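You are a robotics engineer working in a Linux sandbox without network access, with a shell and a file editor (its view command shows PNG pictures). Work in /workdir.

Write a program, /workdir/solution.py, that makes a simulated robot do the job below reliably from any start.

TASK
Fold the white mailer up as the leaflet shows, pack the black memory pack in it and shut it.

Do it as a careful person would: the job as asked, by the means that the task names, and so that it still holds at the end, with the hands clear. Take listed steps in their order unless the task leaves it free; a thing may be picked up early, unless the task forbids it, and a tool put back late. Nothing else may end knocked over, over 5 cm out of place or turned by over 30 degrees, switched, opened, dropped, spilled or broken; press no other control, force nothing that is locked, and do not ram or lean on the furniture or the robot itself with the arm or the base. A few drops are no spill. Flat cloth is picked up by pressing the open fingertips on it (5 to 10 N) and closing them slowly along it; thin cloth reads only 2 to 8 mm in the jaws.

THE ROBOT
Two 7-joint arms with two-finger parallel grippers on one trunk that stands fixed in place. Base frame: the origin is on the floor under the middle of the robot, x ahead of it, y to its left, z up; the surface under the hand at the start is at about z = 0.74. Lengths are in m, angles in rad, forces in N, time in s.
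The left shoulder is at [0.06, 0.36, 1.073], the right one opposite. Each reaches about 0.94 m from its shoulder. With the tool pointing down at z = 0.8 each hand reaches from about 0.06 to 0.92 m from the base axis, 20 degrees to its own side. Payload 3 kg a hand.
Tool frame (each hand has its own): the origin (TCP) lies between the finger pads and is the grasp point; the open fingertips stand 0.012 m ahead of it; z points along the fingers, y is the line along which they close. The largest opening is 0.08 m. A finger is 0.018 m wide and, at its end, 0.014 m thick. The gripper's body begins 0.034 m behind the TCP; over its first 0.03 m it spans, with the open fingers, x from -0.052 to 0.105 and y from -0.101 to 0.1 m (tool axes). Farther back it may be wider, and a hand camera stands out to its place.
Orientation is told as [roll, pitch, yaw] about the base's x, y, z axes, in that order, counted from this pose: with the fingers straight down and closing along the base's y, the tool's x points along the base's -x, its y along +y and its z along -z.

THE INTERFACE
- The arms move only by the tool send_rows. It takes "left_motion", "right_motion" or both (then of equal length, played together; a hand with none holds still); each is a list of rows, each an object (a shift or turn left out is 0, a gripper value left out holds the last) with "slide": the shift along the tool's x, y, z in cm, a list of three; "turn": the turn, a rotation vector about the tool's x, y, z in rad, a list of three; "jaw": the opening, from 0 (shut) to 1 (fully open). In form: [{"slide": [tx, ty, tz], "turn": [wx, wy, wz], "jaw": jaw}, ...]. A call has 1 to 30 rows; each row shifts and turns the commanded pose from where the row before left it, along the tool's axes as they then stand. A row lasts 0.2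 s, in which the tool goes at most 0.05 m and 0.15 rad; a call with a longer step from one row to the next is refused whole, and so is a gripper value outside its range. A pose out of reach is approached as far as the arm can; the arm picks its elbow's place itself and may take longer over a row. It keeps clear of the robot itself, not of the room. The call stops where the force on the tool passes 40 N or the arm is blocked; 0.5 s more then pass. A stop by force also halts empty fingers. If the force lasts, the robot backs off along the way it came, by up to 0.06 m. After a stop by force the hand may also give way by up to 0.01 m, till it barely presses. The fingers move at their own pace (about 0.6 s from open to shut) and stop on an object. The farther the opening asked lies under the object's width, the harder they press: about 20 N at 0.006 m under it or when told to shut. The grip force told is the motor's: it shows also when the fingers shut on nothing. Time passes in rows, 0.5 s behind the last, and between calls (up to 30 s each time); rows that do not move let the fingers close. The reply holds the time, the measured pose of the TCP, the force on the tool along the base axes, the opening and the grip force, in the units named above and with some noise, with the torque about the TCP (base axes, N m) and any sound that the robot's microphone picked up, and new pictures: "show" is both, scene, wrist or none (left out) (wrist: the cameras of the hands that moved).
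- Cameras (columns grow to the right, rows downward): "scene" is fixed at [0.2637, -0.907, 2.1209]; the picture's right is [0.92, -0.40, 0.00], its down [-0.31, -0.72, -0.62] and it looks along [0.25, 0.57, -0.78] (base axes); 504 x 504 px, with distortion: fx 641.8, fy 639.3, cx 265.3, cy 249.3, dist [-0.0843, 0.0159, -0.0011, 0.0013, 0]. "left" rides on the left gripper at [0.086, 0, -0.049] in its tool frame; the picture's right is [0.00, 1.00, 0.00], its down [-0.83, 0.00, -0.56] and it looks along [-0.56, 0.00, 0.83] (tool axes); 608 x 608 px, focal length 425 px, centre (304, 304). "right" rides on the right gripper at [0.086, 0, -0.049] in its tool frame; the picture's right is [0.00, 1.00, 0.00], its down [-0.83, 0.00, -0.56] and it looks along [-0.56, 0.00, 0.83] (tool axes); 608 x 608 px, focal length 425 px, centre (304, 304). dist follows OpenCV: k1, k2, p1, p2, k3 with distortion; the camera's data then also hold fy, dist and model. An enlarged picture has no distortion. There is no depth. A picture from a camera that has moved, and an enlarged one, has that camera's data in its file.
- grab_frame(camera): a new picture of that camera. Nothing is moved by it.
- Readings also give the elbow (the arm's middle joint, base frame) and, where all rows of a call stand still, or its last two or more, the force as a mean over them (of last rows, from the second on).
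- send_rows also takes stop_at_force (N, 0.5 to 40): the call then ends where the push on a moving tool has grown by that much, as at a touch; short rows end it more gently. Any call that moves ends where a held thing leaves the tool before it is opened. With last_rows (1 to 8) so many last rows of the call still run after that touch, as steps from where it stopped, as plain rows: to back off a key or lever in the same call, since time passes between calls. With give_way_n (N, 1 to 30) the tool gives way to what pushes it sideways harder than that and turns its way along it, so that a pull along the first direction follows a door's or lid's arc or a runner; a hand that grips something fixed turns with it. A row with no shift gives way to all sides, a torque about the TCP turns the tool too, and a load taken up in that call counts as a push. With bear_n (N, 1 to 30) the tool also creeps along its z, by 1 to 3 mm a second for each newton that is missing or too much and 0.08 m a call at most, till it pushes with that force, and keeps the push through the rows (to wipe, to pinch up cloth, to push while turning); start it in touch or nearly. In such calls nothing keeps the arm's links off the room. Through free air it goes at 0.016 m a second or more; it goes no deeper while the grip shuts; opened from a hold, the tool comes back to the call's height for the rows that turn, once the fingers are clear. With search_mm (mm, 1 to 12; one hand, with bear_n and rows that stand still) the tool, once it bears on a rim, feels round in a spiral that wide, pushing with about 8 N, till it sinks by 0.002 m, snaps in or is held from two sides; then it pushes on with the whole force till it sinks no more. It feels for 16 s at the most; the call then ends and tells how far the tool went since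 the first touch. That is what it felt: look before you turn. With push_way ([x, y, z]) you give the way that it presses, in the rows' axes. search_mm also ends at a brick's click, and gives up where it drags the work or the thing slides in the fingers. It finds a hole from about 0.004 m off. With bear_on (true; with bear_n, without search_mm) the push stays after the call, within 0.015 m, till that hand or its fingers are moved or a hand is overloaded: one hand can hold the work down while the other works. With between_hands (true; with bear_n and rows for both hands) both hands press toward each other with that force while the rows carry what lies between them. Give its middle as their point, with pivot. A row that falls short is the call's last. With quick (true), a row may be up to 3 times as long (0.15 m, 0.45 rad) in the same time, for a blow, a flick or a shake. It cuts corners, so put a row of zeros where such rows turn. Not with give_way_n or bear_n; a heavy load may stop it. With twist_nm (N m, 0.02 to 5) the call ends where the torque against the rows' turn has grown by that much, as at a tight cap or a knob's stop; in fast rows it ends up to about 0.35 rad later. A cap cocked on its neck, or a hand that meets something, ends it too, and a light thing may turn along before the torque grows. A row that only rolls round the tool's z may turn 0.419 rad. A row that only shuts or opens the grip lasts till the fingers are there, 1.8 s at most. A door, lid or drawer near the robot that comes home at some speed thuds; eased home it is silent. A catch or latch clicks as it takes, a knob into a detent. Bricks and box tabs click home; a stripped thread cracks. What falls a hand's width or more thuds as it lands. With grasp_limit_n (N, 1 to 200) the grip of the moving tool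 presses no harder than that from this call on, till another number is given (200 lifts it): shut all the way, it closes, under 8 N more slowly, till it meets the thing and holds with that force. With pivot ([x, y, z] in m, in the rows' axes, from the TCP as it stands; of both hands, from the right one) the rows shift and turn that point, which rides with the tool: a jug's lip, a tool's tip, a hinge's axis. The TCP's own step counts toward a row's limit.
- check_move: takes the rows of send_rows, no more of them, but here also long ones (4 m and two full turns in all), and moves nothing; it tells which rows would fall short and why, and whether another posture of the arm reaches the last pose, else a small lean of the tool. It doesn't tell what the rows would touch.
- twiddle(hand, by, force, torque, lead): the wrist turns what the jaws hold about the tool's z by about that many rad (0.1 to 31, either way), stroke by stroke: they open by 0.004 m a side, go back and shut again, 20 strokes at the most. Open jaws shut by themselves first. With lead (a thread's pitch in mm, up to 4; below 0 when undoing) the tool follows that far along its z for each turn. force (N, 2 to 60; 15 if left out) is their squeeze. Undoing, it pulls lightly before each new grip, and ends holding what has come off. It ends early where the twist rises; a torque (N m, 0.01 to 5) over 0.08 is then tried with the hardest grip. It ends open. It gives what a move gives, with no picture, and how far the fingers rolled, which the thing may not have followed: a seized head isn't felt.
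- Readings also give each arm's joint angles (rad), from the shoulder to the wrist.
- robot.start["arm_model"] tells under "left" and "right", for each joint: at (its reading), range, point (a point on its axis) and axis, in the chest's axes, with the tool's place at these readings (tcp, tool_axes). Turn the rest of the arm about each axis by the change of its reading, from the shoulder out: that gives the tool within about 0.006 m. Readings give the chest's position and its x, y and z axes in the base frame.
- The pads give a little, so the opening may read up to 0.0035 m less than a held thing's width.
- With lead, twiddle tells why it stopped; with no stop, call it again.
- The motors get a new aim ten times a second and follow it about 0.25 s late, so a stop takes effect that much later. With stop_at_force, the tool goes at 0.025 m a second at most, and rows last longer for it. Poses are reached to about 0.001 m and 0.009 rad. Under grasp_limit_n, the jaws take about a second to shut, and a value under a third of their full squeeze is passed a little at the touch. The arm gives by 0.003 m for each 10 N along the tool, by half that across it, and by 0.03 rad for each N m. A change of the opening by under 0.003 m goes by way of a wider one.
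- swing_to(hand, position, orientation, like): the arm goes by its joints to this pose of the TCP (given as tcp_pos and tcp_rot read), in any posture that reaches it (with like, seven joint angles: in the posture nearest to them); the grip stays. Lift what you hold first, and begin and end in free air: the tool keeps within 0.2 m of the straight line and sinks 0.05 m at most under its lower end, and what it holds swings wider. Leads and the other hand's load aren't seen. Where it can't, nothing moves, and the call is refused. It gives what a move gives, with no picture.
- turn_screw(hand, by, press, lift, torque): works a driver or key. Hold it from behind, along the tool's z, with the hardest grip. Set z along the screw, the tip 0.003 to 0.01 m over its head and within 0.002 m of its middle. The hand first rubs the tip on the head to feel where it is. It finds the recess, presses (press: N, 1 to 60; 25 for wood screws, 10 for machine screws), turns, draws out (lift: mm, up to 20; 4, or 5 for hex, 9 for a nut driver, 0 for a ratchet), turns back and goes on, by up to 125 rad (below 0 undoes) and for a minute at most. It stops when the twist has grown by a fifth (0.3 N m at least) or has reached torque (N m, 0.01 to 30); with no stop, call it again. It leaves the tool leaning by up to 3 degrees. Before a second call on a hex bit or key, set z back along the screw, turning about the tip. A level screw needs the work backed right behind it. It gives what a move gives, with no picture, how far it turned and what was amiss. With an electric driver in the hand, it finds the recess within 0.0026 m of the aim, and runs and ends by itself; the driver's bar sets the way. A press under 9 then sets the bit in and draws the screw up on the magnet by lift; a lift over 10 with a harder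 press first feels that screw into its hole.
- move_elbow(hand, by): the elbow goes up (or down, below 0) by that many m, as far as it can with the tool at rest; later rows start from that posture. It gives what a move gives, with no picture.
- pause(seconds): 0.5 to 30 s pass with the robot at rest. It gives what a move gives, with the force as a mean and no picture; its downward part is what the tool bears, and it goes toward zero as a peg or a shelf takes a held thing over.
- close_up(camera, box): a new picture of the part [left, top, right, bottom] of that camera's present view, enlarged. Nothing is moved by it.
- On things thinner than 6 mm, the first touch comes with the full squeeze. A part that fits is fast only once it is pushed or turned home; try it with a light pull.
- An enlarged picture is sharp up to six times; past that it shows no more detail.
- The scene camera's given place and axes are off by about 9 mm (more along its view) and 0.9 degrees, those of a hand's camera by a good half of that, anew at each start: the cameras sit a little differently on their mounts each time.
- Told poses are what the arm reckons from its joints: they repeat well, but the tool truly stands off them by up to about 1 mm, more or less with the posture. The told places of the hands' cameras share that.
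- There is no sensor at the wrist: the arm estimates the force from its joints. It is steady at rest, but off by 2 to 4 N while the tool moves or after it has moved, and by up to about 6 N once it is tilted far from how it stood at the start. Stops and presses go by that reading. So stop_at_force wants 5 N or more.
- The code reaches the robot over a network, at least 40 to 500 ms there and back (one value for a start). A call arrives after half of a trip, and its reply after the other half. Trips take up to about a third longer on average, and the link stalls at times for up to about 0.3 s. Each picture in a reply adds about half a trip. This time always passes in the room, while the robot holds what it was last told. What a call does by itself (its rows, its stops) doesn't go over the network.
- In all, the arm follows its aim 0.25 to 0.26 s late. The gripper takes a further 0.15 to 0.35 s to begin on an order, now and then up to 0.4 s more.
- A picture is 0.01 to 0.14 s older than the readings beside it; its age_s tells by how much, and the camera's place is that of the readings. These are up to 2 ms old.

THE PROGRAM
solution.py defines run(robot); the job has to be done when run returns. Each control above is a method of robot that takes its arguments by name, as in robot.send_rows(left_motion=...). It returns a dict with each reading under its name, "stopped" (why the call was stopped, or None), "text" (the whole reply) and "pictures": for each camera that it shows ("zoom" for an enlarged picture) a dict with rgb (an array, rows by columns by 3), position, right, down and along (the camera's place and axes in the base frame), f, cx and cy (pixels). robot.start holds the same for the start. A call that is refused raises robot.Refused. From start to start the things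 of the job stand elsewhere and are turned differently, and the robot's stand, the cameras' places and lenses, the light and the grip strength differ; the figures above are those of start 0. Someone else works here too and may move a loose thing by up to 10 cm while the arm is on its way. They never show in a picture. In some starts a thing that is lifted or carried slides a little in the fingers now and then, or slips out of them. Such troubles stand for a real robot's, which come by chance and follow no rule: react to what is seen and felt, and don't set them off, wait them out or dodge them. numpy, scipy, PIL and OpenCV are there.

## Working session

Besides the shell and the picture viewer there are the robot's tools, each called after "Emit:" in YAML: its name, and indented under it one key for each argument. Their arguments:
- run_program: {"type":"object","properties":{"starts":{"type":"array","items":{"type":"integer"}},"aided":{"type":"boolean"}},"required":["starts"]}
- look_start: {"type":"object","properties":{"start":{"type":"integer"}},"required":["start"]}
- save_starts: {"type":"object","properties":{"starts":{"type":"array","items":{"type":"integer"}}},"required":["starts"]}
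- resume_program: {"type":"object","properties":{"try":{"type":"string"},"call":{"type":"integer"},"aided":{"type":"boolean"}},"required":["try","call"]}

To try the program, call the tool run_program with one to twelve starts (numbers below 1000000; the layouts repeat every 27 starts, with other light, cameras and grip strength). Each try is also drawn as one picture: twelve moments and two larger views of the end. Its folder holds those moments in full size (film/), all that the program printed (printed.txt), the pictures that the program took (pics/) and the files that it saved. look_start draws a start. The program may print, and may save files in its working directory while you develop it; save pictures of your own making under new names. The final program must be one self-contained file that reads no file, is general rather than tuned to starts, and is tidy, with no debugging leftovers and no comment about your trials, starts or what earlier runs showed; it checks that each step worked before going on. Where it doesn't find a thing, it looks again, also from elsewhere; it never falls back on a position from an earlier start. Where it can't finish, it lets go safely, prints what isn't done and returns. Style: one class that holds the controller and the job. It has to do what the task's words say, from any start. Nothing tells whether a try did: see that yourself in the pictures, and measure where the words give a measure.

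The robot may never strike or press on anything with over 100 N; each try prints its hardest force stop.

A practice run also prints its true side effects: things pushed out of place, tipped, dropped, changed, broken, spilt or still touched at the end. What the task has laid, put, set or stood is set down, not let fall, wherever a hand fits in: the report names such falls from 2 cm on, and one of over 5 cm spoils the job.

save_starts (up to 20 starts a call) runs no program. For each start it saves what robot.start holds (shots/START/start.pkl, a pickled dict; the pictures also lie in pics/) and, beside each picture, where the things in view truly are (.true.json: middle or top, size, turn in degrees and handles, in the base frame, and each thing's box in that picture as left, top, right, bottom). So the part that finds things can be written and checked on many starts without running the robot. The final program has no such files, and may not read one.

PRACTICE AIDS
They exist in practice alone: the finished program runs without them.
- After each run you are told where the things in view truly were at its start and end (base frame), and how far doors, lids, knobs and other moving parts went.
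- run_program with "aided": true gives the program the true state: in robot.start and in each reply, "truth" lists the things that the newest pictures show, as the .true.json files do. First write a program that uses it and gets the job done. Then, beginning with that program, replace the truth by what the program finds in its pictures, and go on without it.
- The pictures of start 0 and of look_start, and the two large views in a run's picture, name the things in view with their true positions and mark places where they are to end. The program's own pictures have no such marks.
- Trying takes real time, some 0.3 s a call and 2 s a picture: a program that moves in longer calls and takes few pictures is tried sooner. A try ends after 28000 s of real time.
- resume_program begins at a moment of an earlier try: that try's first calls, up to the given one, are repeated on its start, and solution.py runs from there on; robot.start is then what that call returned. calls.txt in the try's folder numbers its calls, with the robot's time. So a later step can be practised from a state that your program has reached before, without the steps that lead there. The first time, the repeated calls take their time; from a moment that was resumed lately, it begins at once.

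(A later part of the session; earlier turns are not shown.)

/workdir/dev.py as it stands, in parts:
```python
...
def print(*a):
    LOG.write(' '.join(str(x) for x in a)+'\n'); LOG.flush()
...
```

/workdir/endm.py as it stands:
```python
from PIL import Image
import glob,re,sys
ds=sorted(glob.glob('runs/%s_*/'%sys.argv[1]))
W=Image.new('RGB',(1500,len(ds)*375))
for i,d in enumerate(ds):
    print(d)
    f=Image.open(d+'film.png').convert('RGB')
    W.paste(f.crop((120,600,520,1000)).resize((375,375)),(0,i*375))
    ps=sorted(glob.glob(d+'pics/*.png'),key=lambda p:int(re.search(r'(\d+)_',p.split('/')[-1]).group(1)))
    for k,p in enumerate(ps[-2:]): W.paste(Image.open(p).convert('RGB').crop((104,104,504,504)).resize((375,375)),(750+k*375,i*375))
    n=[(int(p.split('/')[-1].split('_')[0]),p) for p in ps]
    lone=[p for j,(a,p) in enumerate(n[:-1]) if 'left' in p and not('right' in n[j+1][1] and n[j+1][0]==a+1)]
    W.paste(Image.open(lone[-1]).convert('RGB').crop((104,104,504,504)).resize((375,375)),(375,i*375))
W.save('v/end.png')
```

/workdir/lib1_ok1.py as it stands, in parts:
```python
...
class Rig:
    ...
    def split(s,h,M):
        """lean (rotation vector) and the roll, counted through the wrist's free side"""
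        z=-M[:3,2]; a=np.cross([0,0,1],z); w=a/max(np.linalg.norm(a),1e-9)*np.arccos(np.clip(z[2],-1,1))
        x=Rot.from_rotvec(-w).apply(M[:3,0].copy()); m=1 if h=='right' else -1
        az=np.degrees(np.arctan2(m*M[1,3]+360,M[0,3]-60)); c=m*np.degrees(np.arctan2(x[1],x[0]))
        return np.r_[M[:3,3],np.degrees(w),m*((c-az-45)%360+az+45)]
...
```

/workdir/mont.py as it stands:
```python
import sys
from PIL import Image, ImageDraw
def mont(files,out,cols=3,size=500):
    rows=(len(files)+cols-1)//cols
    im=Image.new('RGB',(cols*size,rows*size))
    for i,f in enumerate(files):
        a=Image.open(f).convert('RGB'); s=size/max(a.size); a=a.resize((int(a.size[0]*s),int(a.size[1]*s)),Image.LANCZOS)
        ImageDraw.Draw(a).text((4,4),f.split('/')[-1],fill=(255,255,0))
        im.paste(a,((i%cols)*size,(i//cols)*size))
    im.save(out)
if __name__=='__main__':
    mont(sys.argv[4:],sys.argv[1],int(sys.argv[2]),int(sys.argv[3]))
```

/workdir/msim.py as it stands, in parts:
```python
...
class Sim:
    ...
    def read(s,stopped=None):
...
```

View /workdir/v/end.png

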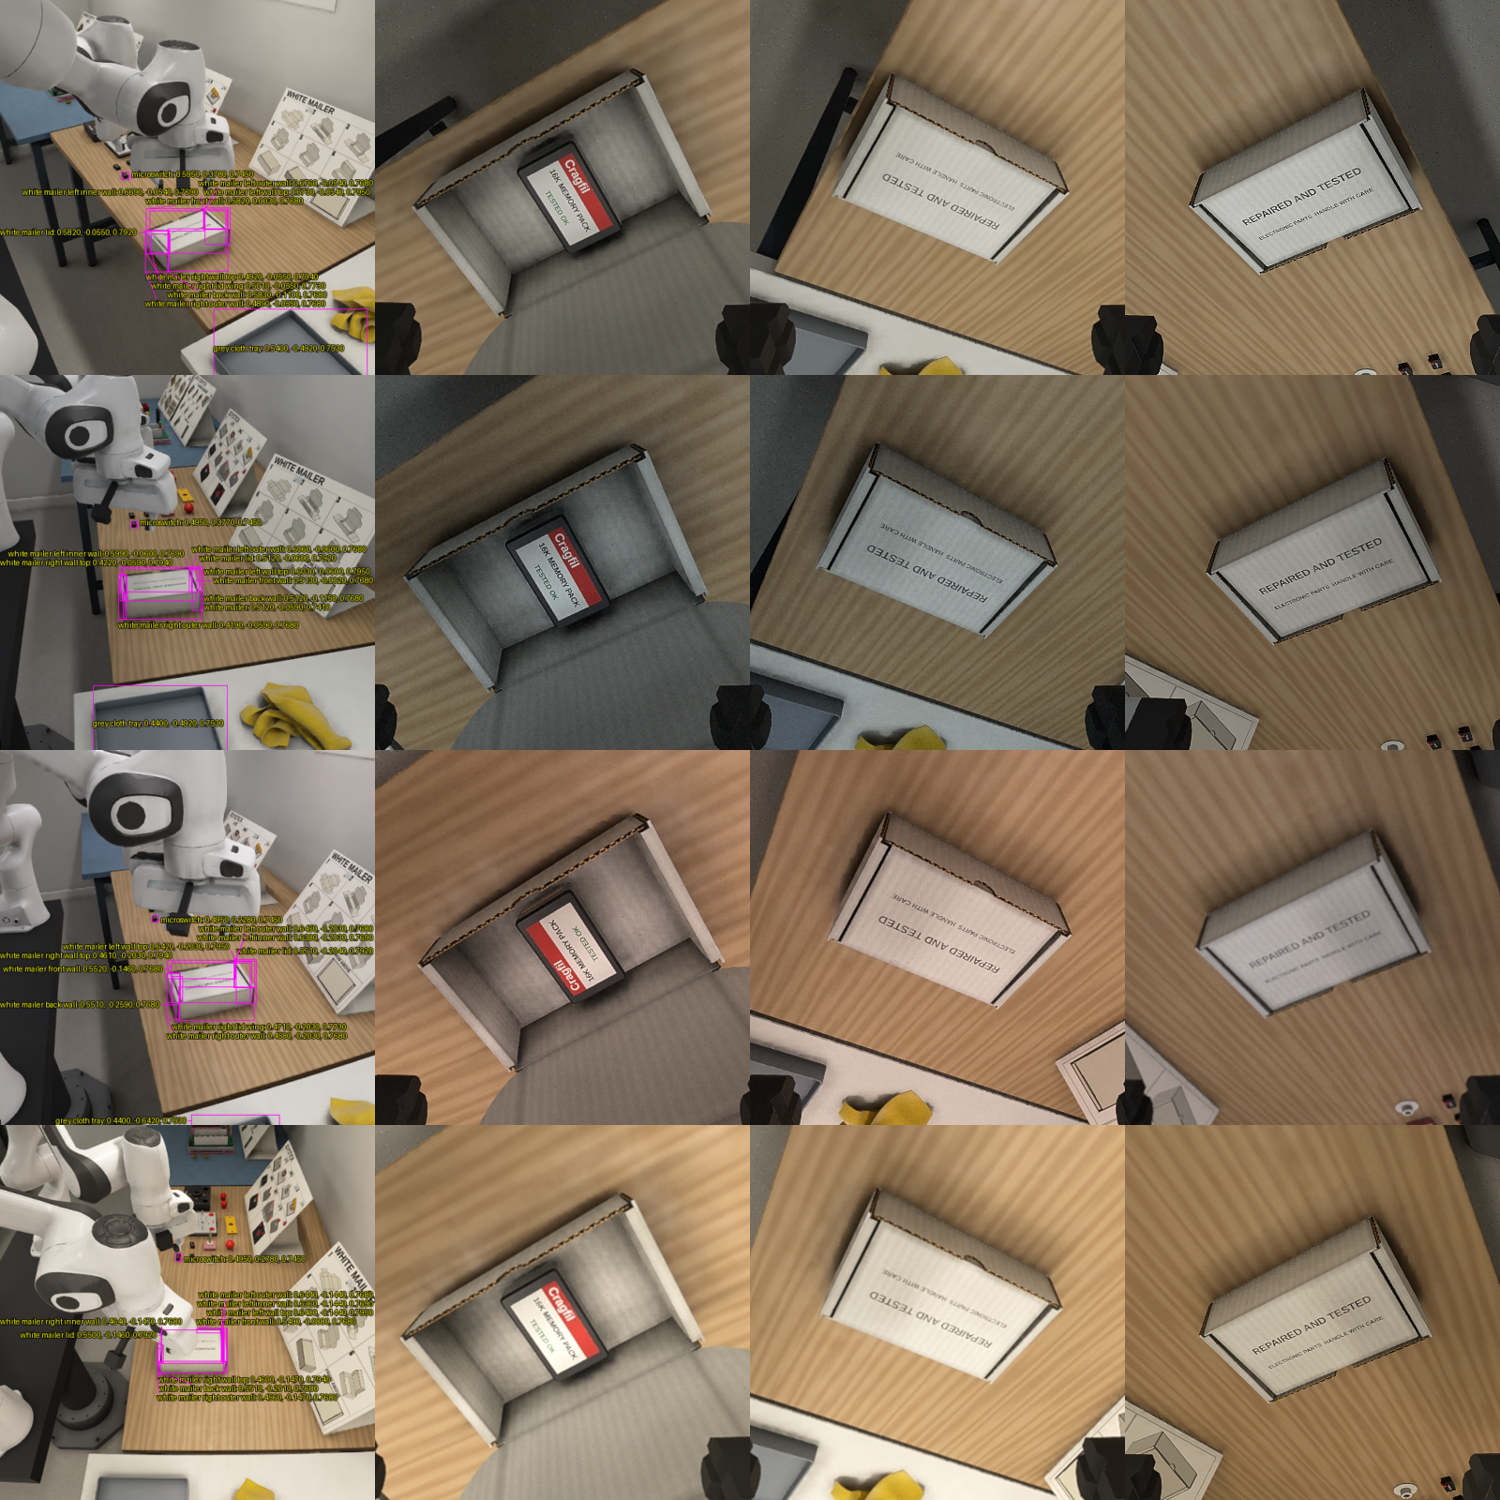

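Emit:
run_program:
  starts: [290,283,274,296]

```text
start 290: the program ran to its end; ended at 1004 s after 497 calls; force stops 0; side effects: none; picture: runs/057_start290/film.png
truly, at the start (base frame, m): white mailer middle [0.588, -0.134, 0.741], turned -28.0 degrees; black memory pack middle [0.444, 0.168, 0.753], turned -55.0 degrees; white mailer inside top [0.59, -0.13, 0.743], turned -28.0 degrees; white mailer tuck flap middle [0.701, 0.081, 0.741], turned to -0.0 degrees (shut 90.0, open 0.0); white mailer left lid wing middle [0.575, 0.06, 0.741], turned to 0.0 degrees (shut 90.0, open 0.0); white mailer lid middle [0.664, 0.012, 0.741], turned to -0.0 degrees (shut 90.0, open 0.0); white dust washer middle [0.563, 0.262, 0.746], turned 90.0 degrees; red ball knob middle [0.639, 0.33, 0.758], turned 90.0 degrees; white mailer right front ear middle [0.652, -0.259, 0.741], turned to -0.0 degrees (shut 90.0, open 0.0); steel stick middle [0.563, 0.336, 0.784], turned -90.0 degrees; white mailer front wall middle [0.55, -0.207, 0.741], turned to 0.0 degrees (shut 90.0, open 0.0); white mailer right lid wing middle [0.755, -0.034, 0.741], turned to 0.0 degrees (shut 90.0, open 0.0); pink stick holder middle [0.563, 0.336, 0.747], turned -90.0 degrees; microswitch middle [0.496, 0.278, 0.745], turned -93.0 degrees; white mailer back wall middle [0.627, -0.06, 0.741], turned to -0.0 degrees (shut 90.0, open 0.0); white mailer left back ear middle [0.525, -0.008, 0.741], turned to 0.0 degrees (shut 90.0, open 0.0)
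truly, at the end (base frame, m): white mailer middle [0.547, -0.156, 0.741], turned -179.0 degrees; white mailer right wall top middle [0.457, -0.158, 0.794], turned to 91.9 degrees (shut 90.0, open 0.0); white mailer lid middle [0.547, -0.157, 0.792], turned to 91.0 degrees (shut 90.0, open 0.0); white mailer front wall middle [0.546, -0.099, 0.768], turned to 88.9 degrees (shut 90.0, open 0.0); white mailer right front ear middle [0.457, -0.125, 0.767], turned to 89.5 degrees (shut 90.0, open 0.0); white mailer tuck flap middle [0.547, -0.102, 0.767], turned to 88.6 degrees (shut 90.0, open 0.0); white mailer back wall middle [0.548, -0.212, 0.768], turned to 91.4 degrees (shut 90.0, open 0.0); white mailer right back ear middle [0.458, -0.189, 0.766], turned to 89.5 degrees (shut 90.0, open 0.0); white mailer right lid wing middle [0.466, -0.157, 0.773], turned to 93.4 degrees (shut 90.0, open 0.0); white mailer right inner wall middle [0.461, -0.158, 0.768], turned to 87.4 degrees (shut 90.0, open 0.0); white mailer right outer wall middle [0.454, -0.158, 0.768], turned to 89.5 degrees (shut 90.0, open 0.0); white mailer left wall top middle [0.638, -0.155, 0.795], turned to 86.5 degrees (shut 90.0, open 0.0); white mailer left lid wing middle [0.629, -0.155, 0.773], turned to 92.3 degrees (shut 90.0, open 0.0); white mailer left inner wall middle [0.634, -0.155, 0.769], turned to 92.7 degrees (shut 90.0, open 0.0); white mailer left outer wall middle [0.641, -0.155, 0.768], turned to 89.5 degrees (shut 90.0, open 0.0); white dust washer middle [0.563, 0.262, 0.746], turned 90.0 degrees
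truly, parts that move: white mailer tuck flap turns from 90 (shut) to 0 (open) degrees: -0 at the start, -0 to 115.1 on the way, 88.6 at the end; white mailer left lid wing turns from 90 (shut) to 0 (open) degrees: 0 at the start, 0 to 157.4 on the way, 92.3 at the end; white mailer lid turns from 90 (shut) to 0 (open) degrees: -0 at the start, -4.5 to 91 on the way, 91 at the end; white mailer right front ear turns from 90 (shut) to 0 (open) degrees: -0 at the start, -19.5 to 152.2 on the way, 89.5 at the end; white mailer front wall turns from 90 (shut) to 0 (open) degrees: 0 at the start, 0 to 143.2 on the way, 88.9 at the end; white mailer right lid wing turns from 90 (shut) to 0 (open) degrees: 0 at the start, 0 to 157.6 on the way, 93.4 at the end; white mailer back wall turns from 90 (shut) to 0 (open) degrees: -0 at the start, -0.1 to 148.4 on the way, 91.4 at the end; white mailer left back ear turns from 90 (shut) to 0 (open) degrees: 0 at the start, -28.8 to 144.6 on the way, 89.5 at the end
The mailer is folded, packed and shut.

start 283: the program ran to its end; ended at 1012 s after 478 calls; force stops 0; side effects: none; picture: runs/057_start283/film.png
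truly, at the start (base frame, m): white mailer middle [0.637, -0.237, 0.741], turned -163.0 degrees; black memory pack middle [0.579, 0.109, 0.753], turned -19.0 degrees; white mailer inside top [0.639, -0.241, 0.743], turned -163.0 degrees; white mailer right inner wall middle [0.466, -0.29, 0.741], turned to -0.0 degrees (shut 90.0, open 0.0); white mailer right wall top middle [0.494, -0.282, 0.741], turned to -0.0 degrees (shut 90.0, open 0.0); white mailer right outer wall middle [0.523, -0.273, 0.741], turned to -0.0 degrees (shut 90.0, open 0.0); microswitch middle [0.595, 0.228, 0.745], turned -97.0 degrees; white mailer right front ear middle [0.504, -0.193, 0.741], turned to -0.0 degrees (shut 90.0, open 0.0); white mailer right back ear middle [0.552, -0.349, 0.741], turned to 0.0 degrees (shut 90.0, open 0.0); microswitch middle [0.646, 0.228, 0.745], turned -93.0 degrees; microswitch middle [0.594, 0.296, 0.745], turned -86.0 degrees; microswitch middle [0.646, 0.296, 0.745], turned -81.0 degrees; white dust washer middle [0.713, 0.212, 0.746], turned 90.0 degrees; steel stick middle [0.713, 0.286, 0.784], turned -90.0 degrees; white mailer right lid wing middle [0.59, -0.425, 0.741], turned to 0.0 degrees (shut 90.0, open 0.0); white mailer front wall middle [0.613, -0.158, 0.741], turned to 0.0 degrees (shut 90.0, open 0.0)
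truly, at the end (base frame, m): white mailer right wall top middle [0.491, -0.2, 0.794], turned to 93.2 degrees (shut 90.0, open 0.0); white mailer lid middle [0.581, -0.198, 0.792], turned to 91.0 degrees (shut 90.0, open 0.0); white mailer right front ear middle [0.49, -0.167, 0.767], turned to 89.5 degrees (shut 90.0, open 0.0); white mailer front wall middle [0.58, -0.141, 0.768], turned to 89.0 degrees (shut 90.0, open 0.0); white mailer right lid wing middle [0.499, -0.199, 0.773], turned to 90.6 degrees (shut 90.0, open 0.0); white mailer tuck flap middle [0.58, -0.144, 0.767], turned to 88.6 degrees (shut 90.0, open 0.0); white mailer right inner wall middle [0.495, -0.2, 0.768], turned to 86.0 degrees (shut 90.0, open 0.0); white mailer right outer wall middle [0.488, -0.2, 0.768], turned to 89.5 degrees (shut 90.0, open 0.0); white mailer right back ear middle [0.492, -0.231, 0.766], turned to 89.5 degrees (shut 90.0, open 0.0); white mailer back wall middle [0.582, -0.254, 0.768], turned to 91.4 degrees (shut 90.0, open 0.0); white mailer left wall top middle [0.671, -0.196, 0.795], turned to 84.1 degrees (shut 90.0, open 0.0); white mailer left lid wing middle [0.663, -0.196, 0.773], turned to 90.1 degrees (shut 90.0, open 0.0); white mailer left inner wall middle [0.667, -0.196, 0.769], turned to 95.1 degrees (shut 90.0, open 0.0); white mailer left outer wall middle [0.675, -0.196, 0.768], turned to 89.5 degrees (shut 90.0, open 0.0); grey cloth tray middle [0.54, -0.642, 0.753], turned -90.0 degrees; microswitch middle [0.595, 0.228, 0.745], turned -97.0 degrees
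truly, parts that move: white mailer right inner wall turns from 90 (shut) to 0 (open) degrees: -0 at the start, -0 to 101.7 on the way, 86 at the end; white mailer right wall top turns from 90 (shut) to 0 (open) degrees: -0 at the start, -0 to 95.6 on the way, 93.2 at the end; white mailer right outer wall turns from 90 (shut) to 0 (open) degrees: -0 at the start, -2.9 to 90.5 on the way, 89.5 at the end; white mailer right front ear turns from 90 (shut) to 0 (open) degrees: -0 at the start, -19.4 to 151.6 on the way, 89.5 at the end; white mailer right back ear turns from 90 (shut) to 0 (open) degrees: 0 at the start, -28.5 to 147 on the way, 89.5 at the end; white mailer right lid wing turns from 90 (shut) to 0 (open) degrees: 0 at the start, 0 to 162.7 on the way, 90.6 at the end; white mailer front wall turns from 90 (shut) to 0 (open) degrees: 0 at the start, 0 to 143.2 on the way, 89 at the end; white mailer back wall turns from 90 (shut) to 0 (open) degrees: -0 at the start, -0.8 to 148.4 on the way, 91.4 at the end
The mailer is folded, packed and shut.

start 274: the program ran to its end; ended at 922 s after 511 calls; force stops 2, the hardest at 40 N; side effects: none; picture: runs/057_start274/film.png
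truly, at the start (base frame, m): white mailer middle [0.509, -0.034, 0.741], turned -86.0 degrees; black memory pack middle [0.559, 0.238, 0.753], turned 174.0 degrees; white mailer inside top [0.513, -0.034, 0.743], turned -86.0 degrees; steel stick middle [0.563, 0.436, 0.784], turned -90.0 degrees; white dust washer middle [0.563, 0.362, 0.746], turned 90.0 degrees; microswitch middle [0.496, 0.378, 0.745], turned -93.0 degrees; red ball knob middle [0.639, 0.43, 0.758], turned 90.0 degrees; pink stick holder middle [0.563, 0.436, 0.747], turned -90.0 degrees; white mailer right inner wall middle [0.52, -0.213, 0.741], turned to 0.0 degrees (shut 90.0, open 0.0); white mailer right wall top middle [0.518, -0.184, 0.741], turned to 0.0 degrees (shut 90.0, open 0.0); microswitch middle [0.496, 0.446, 0.745], turned -81.0 degrees; white mailer right outer wall middle [0.516, -0.154, 0.741], turned to -0.0 degrees (shut 90.0, open 0.0); microswitch middle [0.445, 0.377, 0.745], turned -97.0 degrees; white mailer right back ear middle [0.598, -0.143, 0.741], turned to 0.0 degrees (shut 90.0, open 0.0); white mailer right front ear middle [0.435, -0.154, 0.741], turned to -0.0 degrees (shut 90.0, open 0.0); microswitch middle [0.444, 0.446, 0.745], turned -86.0 degrees
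truly, at the end (base frame, m): white mailer right wall top middle [0.458, -0.052, 0.794], turned to 91.7 degrees (shut 90.0, open 0.0); white mailer lid middle [0.548, -0.052, 0.792], turned to 91.0 degrees (shut 90.0, open 0.0); white mailer right front ear middle [0.458, -0.019, 0.767], turned to 89.5 degrees (shut 90.0, open 0.0); white mailer front wall middle [0.548, 0.005, 0.768], turned to 89.0 degrees (shut 90.0, open 0.0); white mailer tuck flap middle [0.548, 0.002, 0.767], turned to 88.6 degrees (shut 90.0, open 0.0); white mailer right lid wing middle [0.467, -0.052, 0.773], turned to 91.1 degrees (shut 90.0, open 0.0); white mailer back wall middle [0.548, -0.107, 0.768], turned to 91.4 degrees (shut 90.0, open 0.0); white mailer right back ear middle [0.458, -0.083, 0.766], turned to 89.5 degrees (shut 90.0, open 0.0); white mailer right inner wall middle [0.462, -0.052, 0.768], turned to 87.5 degrees (shut 90.0, open 0.0); white mailer right outer wall middle [0.455, -0.052, 0.768], turned to 89.5 degrees (shut 90.0, open 0.0); white mailer left wall top middle [0.639, -0.052, 0.795], turned to 85.7 degrees (shut 90.0, open 0.0); white mailer left lid wing middle [0.63, -0.051, 0.773], turned to 92.6 degrees (shut 90.0, open 0.0); white mailer left inner wall middle [0.635, -0.052, 0.769], turned to 93.5 degrees (shut 90.0, open 0.0); white mailer left outer wall middle [0.642, -0.052, 0.768], turned to 89.5 degrees (shut 90.0, open 0.0); microswitch middle [0.496, 0.378, 0.745], turned -93.0 degrees; microswitch middle [0.445, 0.377, 0.745], turned -97.0 degrees
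truly, parts that move: white mailer right inner wall turns from 90 (shut) to 0 (open) degrees: 0 at the start, 0 to 107.2 on the way, 87.5 at the end; white mailer right wall top turns from 90 (shut) to 0 (open) degrees: 0 at the start, 0 to 96.4 on the way, 91.7 at the end; white mailer right outer wall turns from 90 (shut) to 0 (open) degrees: -0 at the start, -0.1 to 90.5 on the way, 89.5 at the end; white mailer right back ear turns from 90 (shut) to 0 (open) degrees: 0 at the start, -30.1 to 141.8 on the way, 89.5 at the end; white mailer right front ear turns from 90 (shut) to 0 (open) degrees: -0 at the start, -20 to 150.3 on the way, 89.5 at the end; white mailer left inner wall turns from 90 (shut) to 0 (open) degrees: 0 at the start, 0 to 122.2 on the way, 93.5 at the end; white mailer left wall top turns from 90 (shut) to 0 (open) degrees: 0 at the start, -0.4 to 86.6 on the way, 85.7 at the end; white mailer left outer wall turns from 90 (shut) to 0 (open) degrees: -0 at the start, -3.2 to 90.6 on the way, 89.5 at the end
The mailer is folded, packed and shut.

start 296: the program ran to its end; ended at 918 s after 468 calls; force stops 0; side effects: none; picture: runs/057_start296/film.png
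truly, at the start (base frame, m): white mailer middle [0.594, -0.12, 0.741], turned -178.0 degrees; black memory pack middle [0.563, 0.139, 0.753], turned 50.0 degrees; white mailer inside top [0.594, -0.124, 0.743], turned -178.0 degrees; white mailer lid middle [0.6, -0.284, 0.741], turned to -0.0 degrees (shut 90.0, open 0.0); white mailer tuck flap middle [0.603, -0.362, 0.741], turned to -0.0 degrees (shut 90.0, open 0.0); white mailer right lid wing middle [0.499, -0.289, 0.741], turned to 0.0 degrees (shut 90.0, open 0.0); steel stick middle [0.663, 0.286, 0.784], turned -90.0 degrees; white mailer back wall middle [0.597, -0.203, 0.741], turned to -0.0 degrees (shut 90.0, open 0.0); white mailer left lid wing middle [0.701, -0.281, 0.741], turned to 0.0 degrees (shut 90.0, open 0.0); white mailer right back ear middle [0.482, -0.206, 0.741], turned to 0.0 degrees (shut 90.0, open 0.0); white dust washer middle [0.663, 0.212, 0.746], turned 90.0 degrees; microswitch middle [0.596, 0.227, 0.745], turned -93.0 degrees; red ball knob middle [0.739, 0.28, 0.758], turned 90.0 degrees; pink stick holder middle [0.663, 0.286, 0.747], turned -90.0 degrees; microswitch middle [0.545, 0.227, 0.745], turned -97.0 degrees; microswitch middle [0.596, 0.296, 0.745], turned -81.0 degrees
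truly, at the end (base frame, m): white mailer middle [0.553, -0.206, 0.741], turned -180.0 degrees; white mailer right wall top middle [0.463, -0.206, 0.794], turned to 92.8 degrees (shut 90.0, open 0.0); white mailer lid middle [0.553, -0.206, 0.792], turned to 91.0 degrees (shut 90.0, open 0.0); white mailer right front ear middle [0.463, -0.174, 0.767], turned to 89.5 degrees (shut 90.0, open 0.0); white mailer front wall middle [0.553, -0.149, 0.768], turned to 89.0 degrees (shut 90.0, open 0.0); white mailer tuck flap middle [0.553, -0.152, 0.767], turned to 88.6 degrees (shut 90.0, open 0.0); white mailer right lid wing middle [0.472, -0.206, 0.773], turned to 93.8 degrees (shut 90.0, open 0.0); white mailer back wall middle [0.553, -0.262, 0.768], turned to 91.4 degrees (shut 90.0, open 0.0); white mailer right back ear middle [0.463, -0.237, 0.766], turned to 89.5 degrees (shut 90.0, open 0.0); white mailer right inner wall middle [0.467, -0.206, 0.768], turned to 86.4 degrees (shut 90.0, open 0.0); white mailer right outer wall middle [0.46, -0.206, 0.768], turned to 89.5 degrees (shut 90.0, open 0.0); white mailer left wall top middle [0.643, -0.206, 0.795], turned to 85.1 degrees (shut 90.0, open 0.0); white mailer left lid wing middle [0.635, -0.206, 0.773], turned to 90.2 degrees (shut 90.0, open 0.0); white mailer left inner wall middle [0.639, -0.206, 0.769], turned to 94.1 degrees (shut 90.0, open 0.0); white mailer left outer wall middle [0.647, -0.206, 0.768], turned to 89.5 degrees (shut 90.0, open 0.0); grey cloth tray middle [0.49, -0.642, 0.753], turned -90.0 degrees
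truly, parts that move: white mailer lid turns from 90 (shut) to 0 (open) degrees: -0 at the start, -3.7 to 91 on the way, 91 at the end; white mailer tuck flap turns from 90 (shut) to 0 (open) degrees: -0 at the start, -0 to 118.3 on the way, 88.6 at the end; white mailer right lid wing turns from 90 (shut) to 0 (open) degrees: 0 at the start, 0 to 158.1 on the way, 93.8 at the end; white mailer back wall turns from 90 (shut) to 0 (open) degrees: -0 at the start, -1.3 to 148.9 on the way, 91.4 at the end; white mailer left lid wing turns from 90 (shut) to 0 (open) degrees: 0 at the start, -0.2 to 159.5 on the way, 90.2 at the end; white mailer right back ear turns from 90 (shut) to 0 (open) degrees: 0 at the start, -30.4 to 144.4 on the way, 89.5 at the end; white mailer right outer wall turns from 90 (shut) to 0 (open) degrees: -0 at the start, -4.8 to 90.5 on the way, 89.5 at the end; white mailer right wall top turns from 90 (shut) to 0 (open) degrees: -0 at the start, -0.7 to 96.3 on the way, 92.8 at the end
The mailer is folded, packed and shut.
```

```bash
cd /workdir && python3 endm.py 057; cmp solution.py final_v3.py && cmp solution.py runs/057_start290/solution.py && echo same; wc -l solution.py; grep -n -E "open\(|truth|pickle|aided|#" solution.py | cut -c1-110; python3 -m pyflakes solution.py 2>&1 | head; for d in runs/05[5-7]_*; do echo $d $(cat $d/printed.txt | tr '\n' '|'); done
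python3 - <<'E'
import re,ast
s=open('/workdir/solution.py').read()
for n in ast.walk(ast.parse(s)):
    if isinstance(n,ast.FunctionDef) and len(re.findall(r'\b'+n.name+r'\b',s))<2 and n.name!='__init__': print('unused',n.name)
# count lone left-hand views (pack looks) per run
import glob
for d in sorted(glob.glob('/workdir/runs/05[5-7]_*')):
    n=sorted((int(p.split('/')[-1].split('_')[0]),p.split('_')[-1][0]) for p in glob.glob(d+'/pics/*.png'))
    lone=[a for j,(a,h) in enumerate(n[:-1]) if h=='l' and not(n[j+1][1]=='r' and n[j+1][0]<=a+1)]
    print(d[-12:],len(lone),lone)
E
```

```text
runs/057_start274/
runs/057_start283/
runs/057_start290/
runs/057_start296/
same
1285 solution.py
166:    # ------------------------------------------------------------------ moving, in the base frame
288:    # ------------------------------------------------------------------ moving, in the mailer's frame
323:    # ------------------------------------------------------------------ seeing
583:    # ------------------------------------------------------------------ finding things
691:    # ------------------------------------------------------------------ the pack
749:    # ------------------------------------------------------------------ turning the flat blank
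865:    # ------------------------------------------------------------------ holding the mailer
901:    # ------------------------------------------------------------------ folding
1187:    # ------------------------------------------------------------------ the job
python3.13: No module named pyflakes
runs/055_start291 The mailer is folded, packed and shut.|
runs/055_start293 The mailer is folded, packed and shut.|
runs/055_start319 The mailer is folded, packed and shut.|
runs/055_start339 Turning the blank: the mailer is not where it was.|Building a side wall: the inner wall is caught.|The mailer is folded, packed and shut.|
runs/056_start270 The mailer is folded, packed and shut.|
runs/056_start279 The mailer is folded, packed and shut.|
runs/056_start294 The mailer is folded, packed and shut.|
runs/056_start295 The mailer is folded, packed and shut.|
runs/057_start274 The mailer is folded, packed and shut.|
runs/057_start283 The mailer is folded, packed and shut.|
runs/057_start290 The mailer is folded, packed and shut.|
runs/057_start296 The mailer is folded, packed and shut.|
055_start291 12 [28, 32, 36, 41, 45, 61, 100, 104, 107, 434, 437, 455]
055_start293 12 [28, 32, 36, 41, 45, 60, 98, 102, 105, 408, 411, 430]
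055_start319 18 [27, 31, 35, 40, 43, 58, 82, 86, 89, 113, 117, 120, 183, 186, 189, 551, 554, 572]
055_start339 15 [27, 31, 35, 40, 44, 59, 120, 123, 127, 162, 165, 169, 589, 592, 611]
056_start270 13 [27, 31, 35, 40, 97, 101, 104, 406, 409, 423, 427, 430, 449]
056_start279 12 [27, 31, 35, 40, 43, 58, 117, 121, 124, 419, 422, 441]
056_start294 15 [27, 31, 35, 40, 44, 59, 116, 119, 123, 219, 271, 411, 454, 457, 476]
056_start295 12 [27, 31, 35, 40, 44, 59, 96, 100, 103, 444, 447, 465]
057_start274 18 [28, 32, 36, 41, 44, 53, 57, 72, 112, 115, 119, 415, 418, 432, 436, 439, 458, 528]
057_start283 12 [28, 32, 36, 41, 45, 60, 99, 103, 106, 402, 405, 424]
057_start290 13 [28, 32, 36, 41, 45, 60, 120, 123, 127, 308, 425, 428, 446]
057_start296 10 [28, 32, 36, 41, 80, 84, 88, 387, 390, 410]
```

View /workdir/v/end.png

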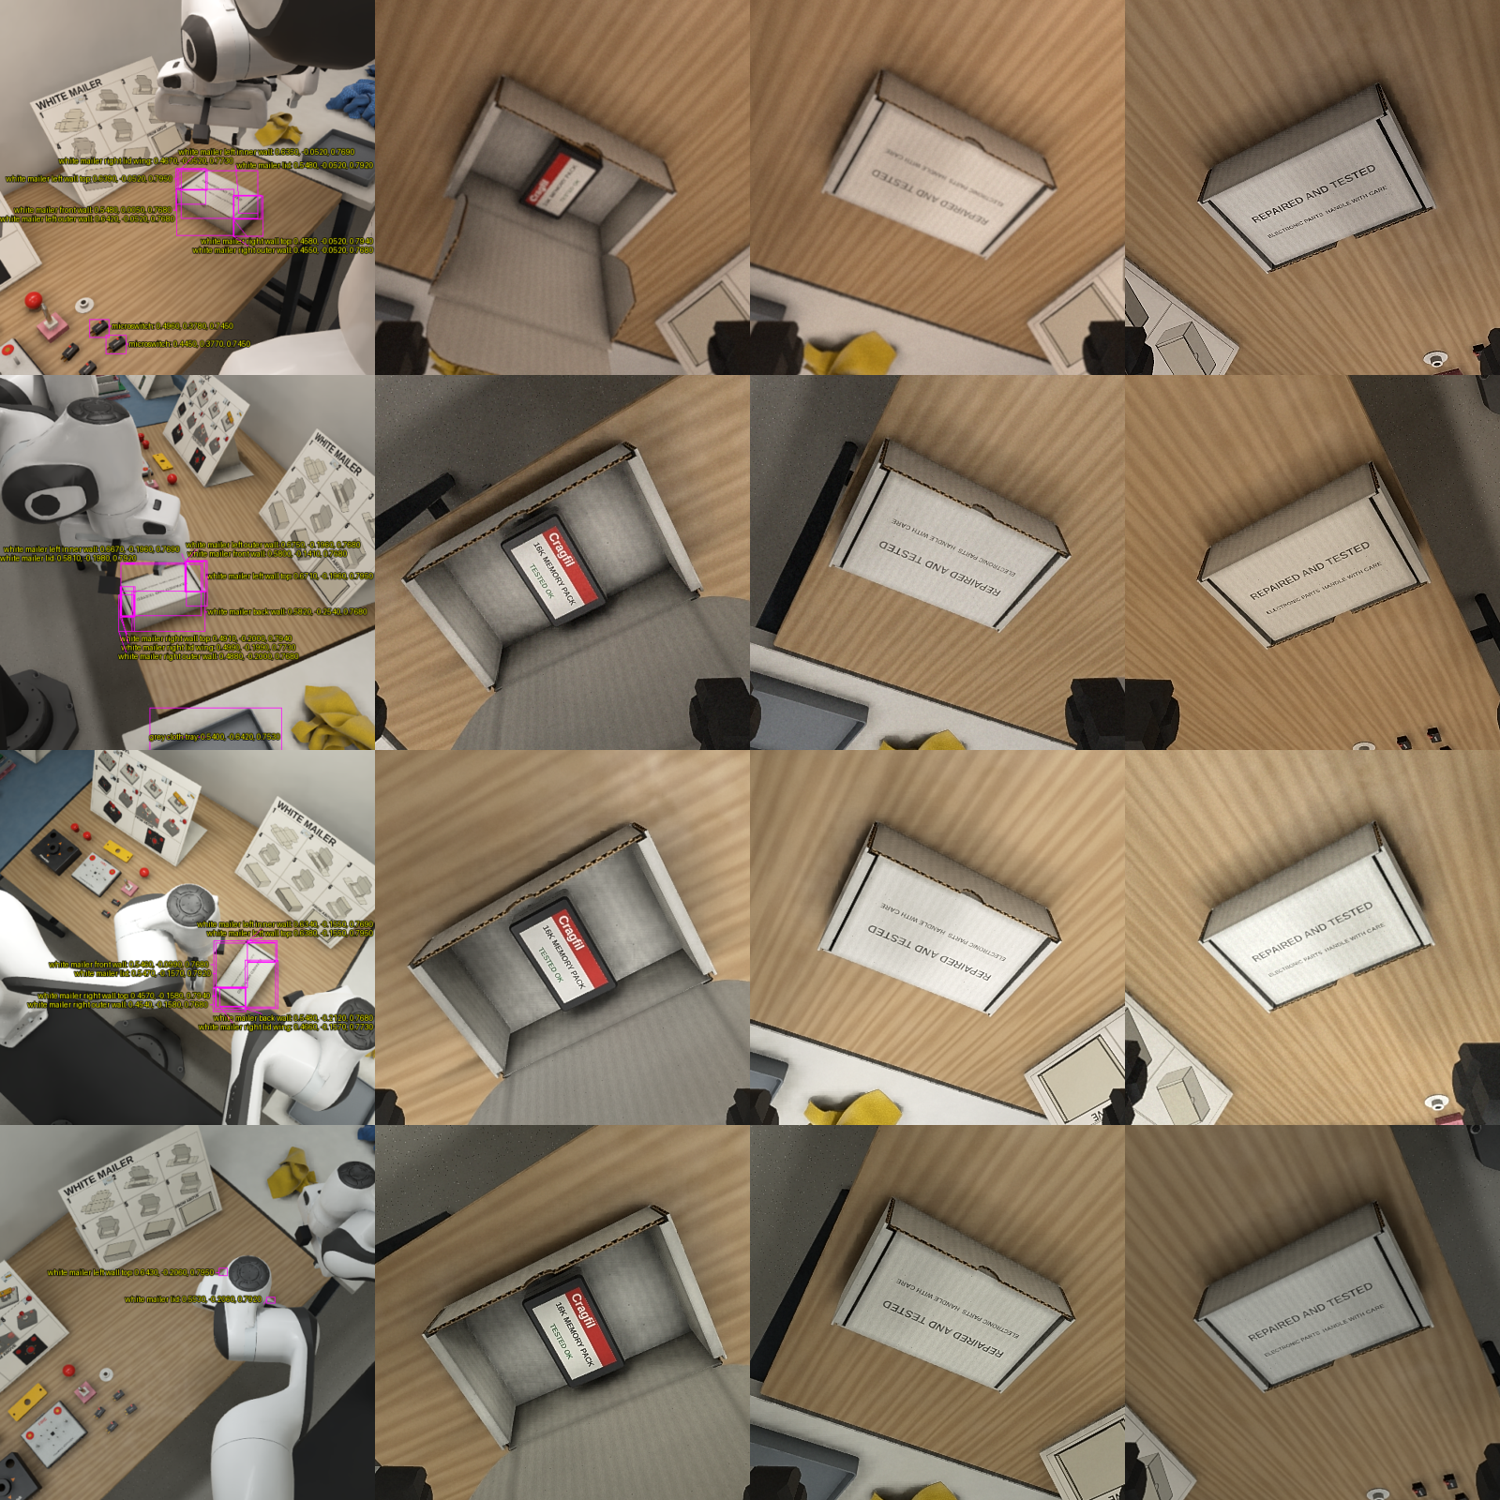

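```bash
cd /workdir && sed -n '358,402p' runs/056_start270/calls.txt | cut -c1-160 | tr '\n' ';'; echo; sed -n '36,66p' runs/057_start274/calls.txt | cut -c1-160 | tr '\n' ';'; echo; grep -v -E "^[0-9]+ [0-9.]+ s [a-z_]+$" runs/05[5-7]_*/calls.txt | cut -c1-200 | head -30
a=runs/056_start270/pics; b=runs/057_start274/pics
python3 mont.py v/slip.png 5 300 $a/406_left.png $a/409_left.png $a/423_left.png $a/427_left.png $a/430_left.png $b/041_left.png $b/044_left.png $b/053_left.png $b/057_left.png $b/072_left.png $b/415_left.png $b/418_left.png $b/432_left.png $b/436_left.png $b/439_left.png
```

```text
358 636.0 s send_rows;359 638.2 s send_rows;360 639.2 s pause;361 639.3 s grab_frame;362 642.1 s send_rows;363 643.2 s pause;364 643.3 s grab_frame;365 644.8 s send_rows;366 646.8 s send_rows;367 648.8 s send_rows;368 649.5 s send_rows;369 652.0 s send_rows;370 655.0 s send_rows;371 656.1 s pause;372 656.2 s grab_frame;373 656.3 s grab_frame;374 658.5 s send_rows;375 660.1 s send_rows;376 661.2 s pause;377 661.3 s grab_frame;378 662.5 s send_rows;379 665.2 s send_rows;380 666.3 s pause;381 666.4 s grab_frame;382 668.8 s send_rows;383 669.9 s pause;384 669.9 s grab_frame;385 672.2 s send_rows;386 674.2 s send_rows;387 676.2 s send_rows;388 676.9 s send_rows;389 679.3 s send_rows;390 680.5 s send_rows;391 682.5 s send_rows;392 684.3 s send_rows;393 685.5 s send_rows;394 686.6 s send_rows;395 689.6 s send_rows;396 690.7 s pause;397 690.8 s grab_frame;398 690.9 s grab_frame;399 693.4 s send_rows;400 695.0 s send_rows;401 696.0 s pause;402 696.1 s grab_frame;
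36 54.4 s grab_frame;37 55.9 s send_rows;38 58.0 s send_rows;39 60.4 s send_rows;40 62.6 s send_rows;41 64.8 s send_rows;42 65.9 s pause;43 66.0 s grab_frame;44 68.5 s send_rows;45 69.7 s pause;46 69.8 s grab_frame;47 71.4 s send_rows;48 73.4 s send_rows;49 75.4 s send_rows;50 76.8 s send_rows;51 77.6 s send_rows;52 79.4 s send_rows;53 81.3 s send_rows;54 82.5 s send_rows;55 83.5 s send_rows;56 85.9 s send_rows;57 87.0 s pause;58 87.2 s grab_frame;59 91.1 s send_rows;60 92.2 s pause;61 92.3 s grab_frame;62 92.5 s grab_frame;63 94.6 s send_rows;64 95.5 s send_rows;65 96.7 s send_rows;66 98.1 s send_rows;
```

View /workdir/v/slip.png

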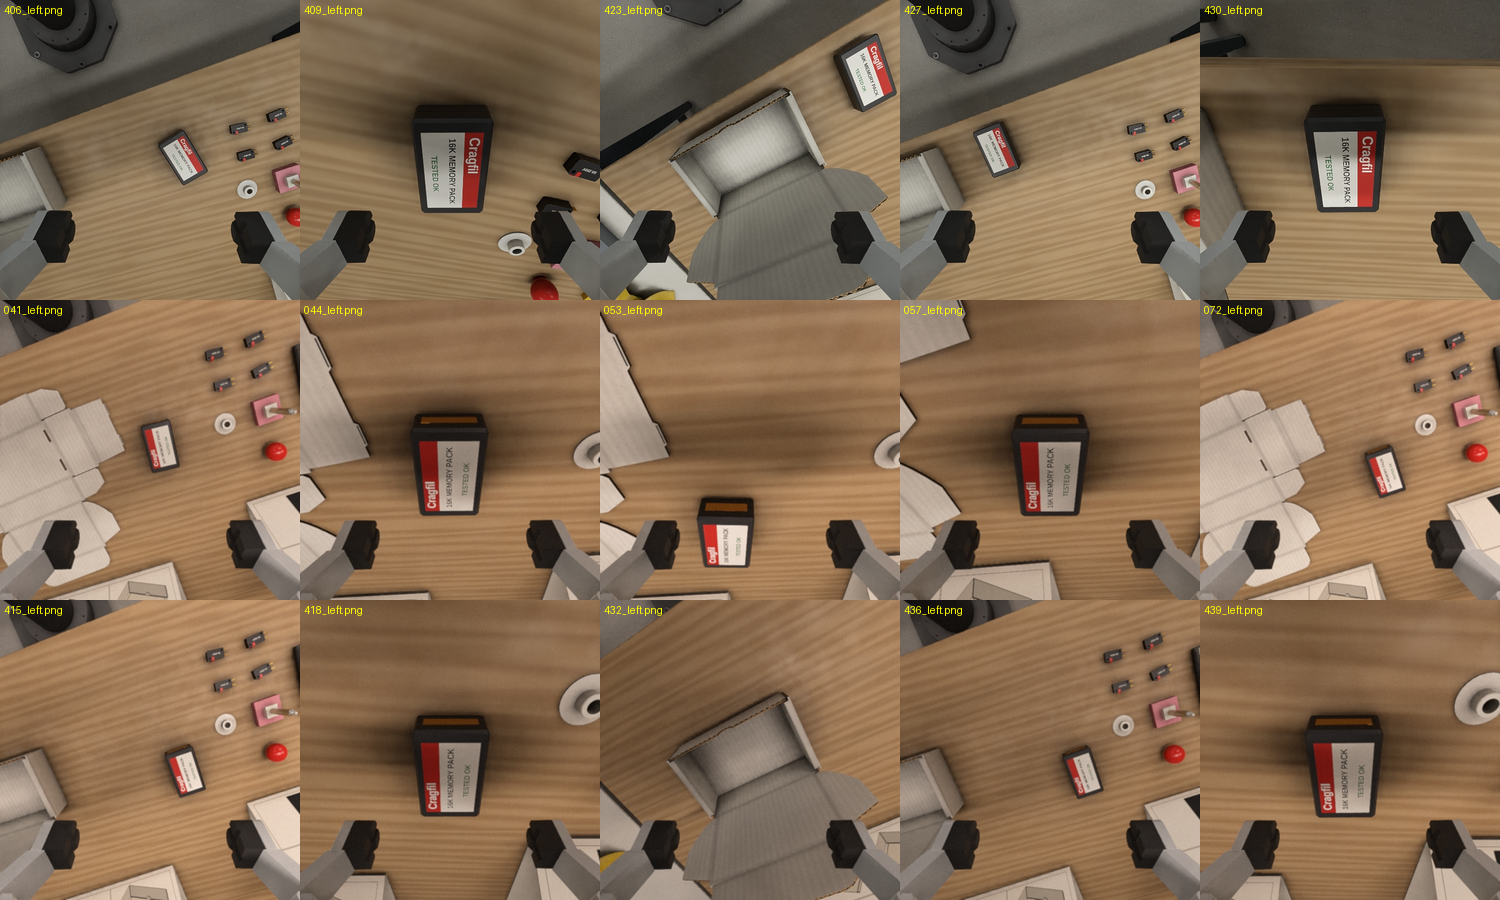

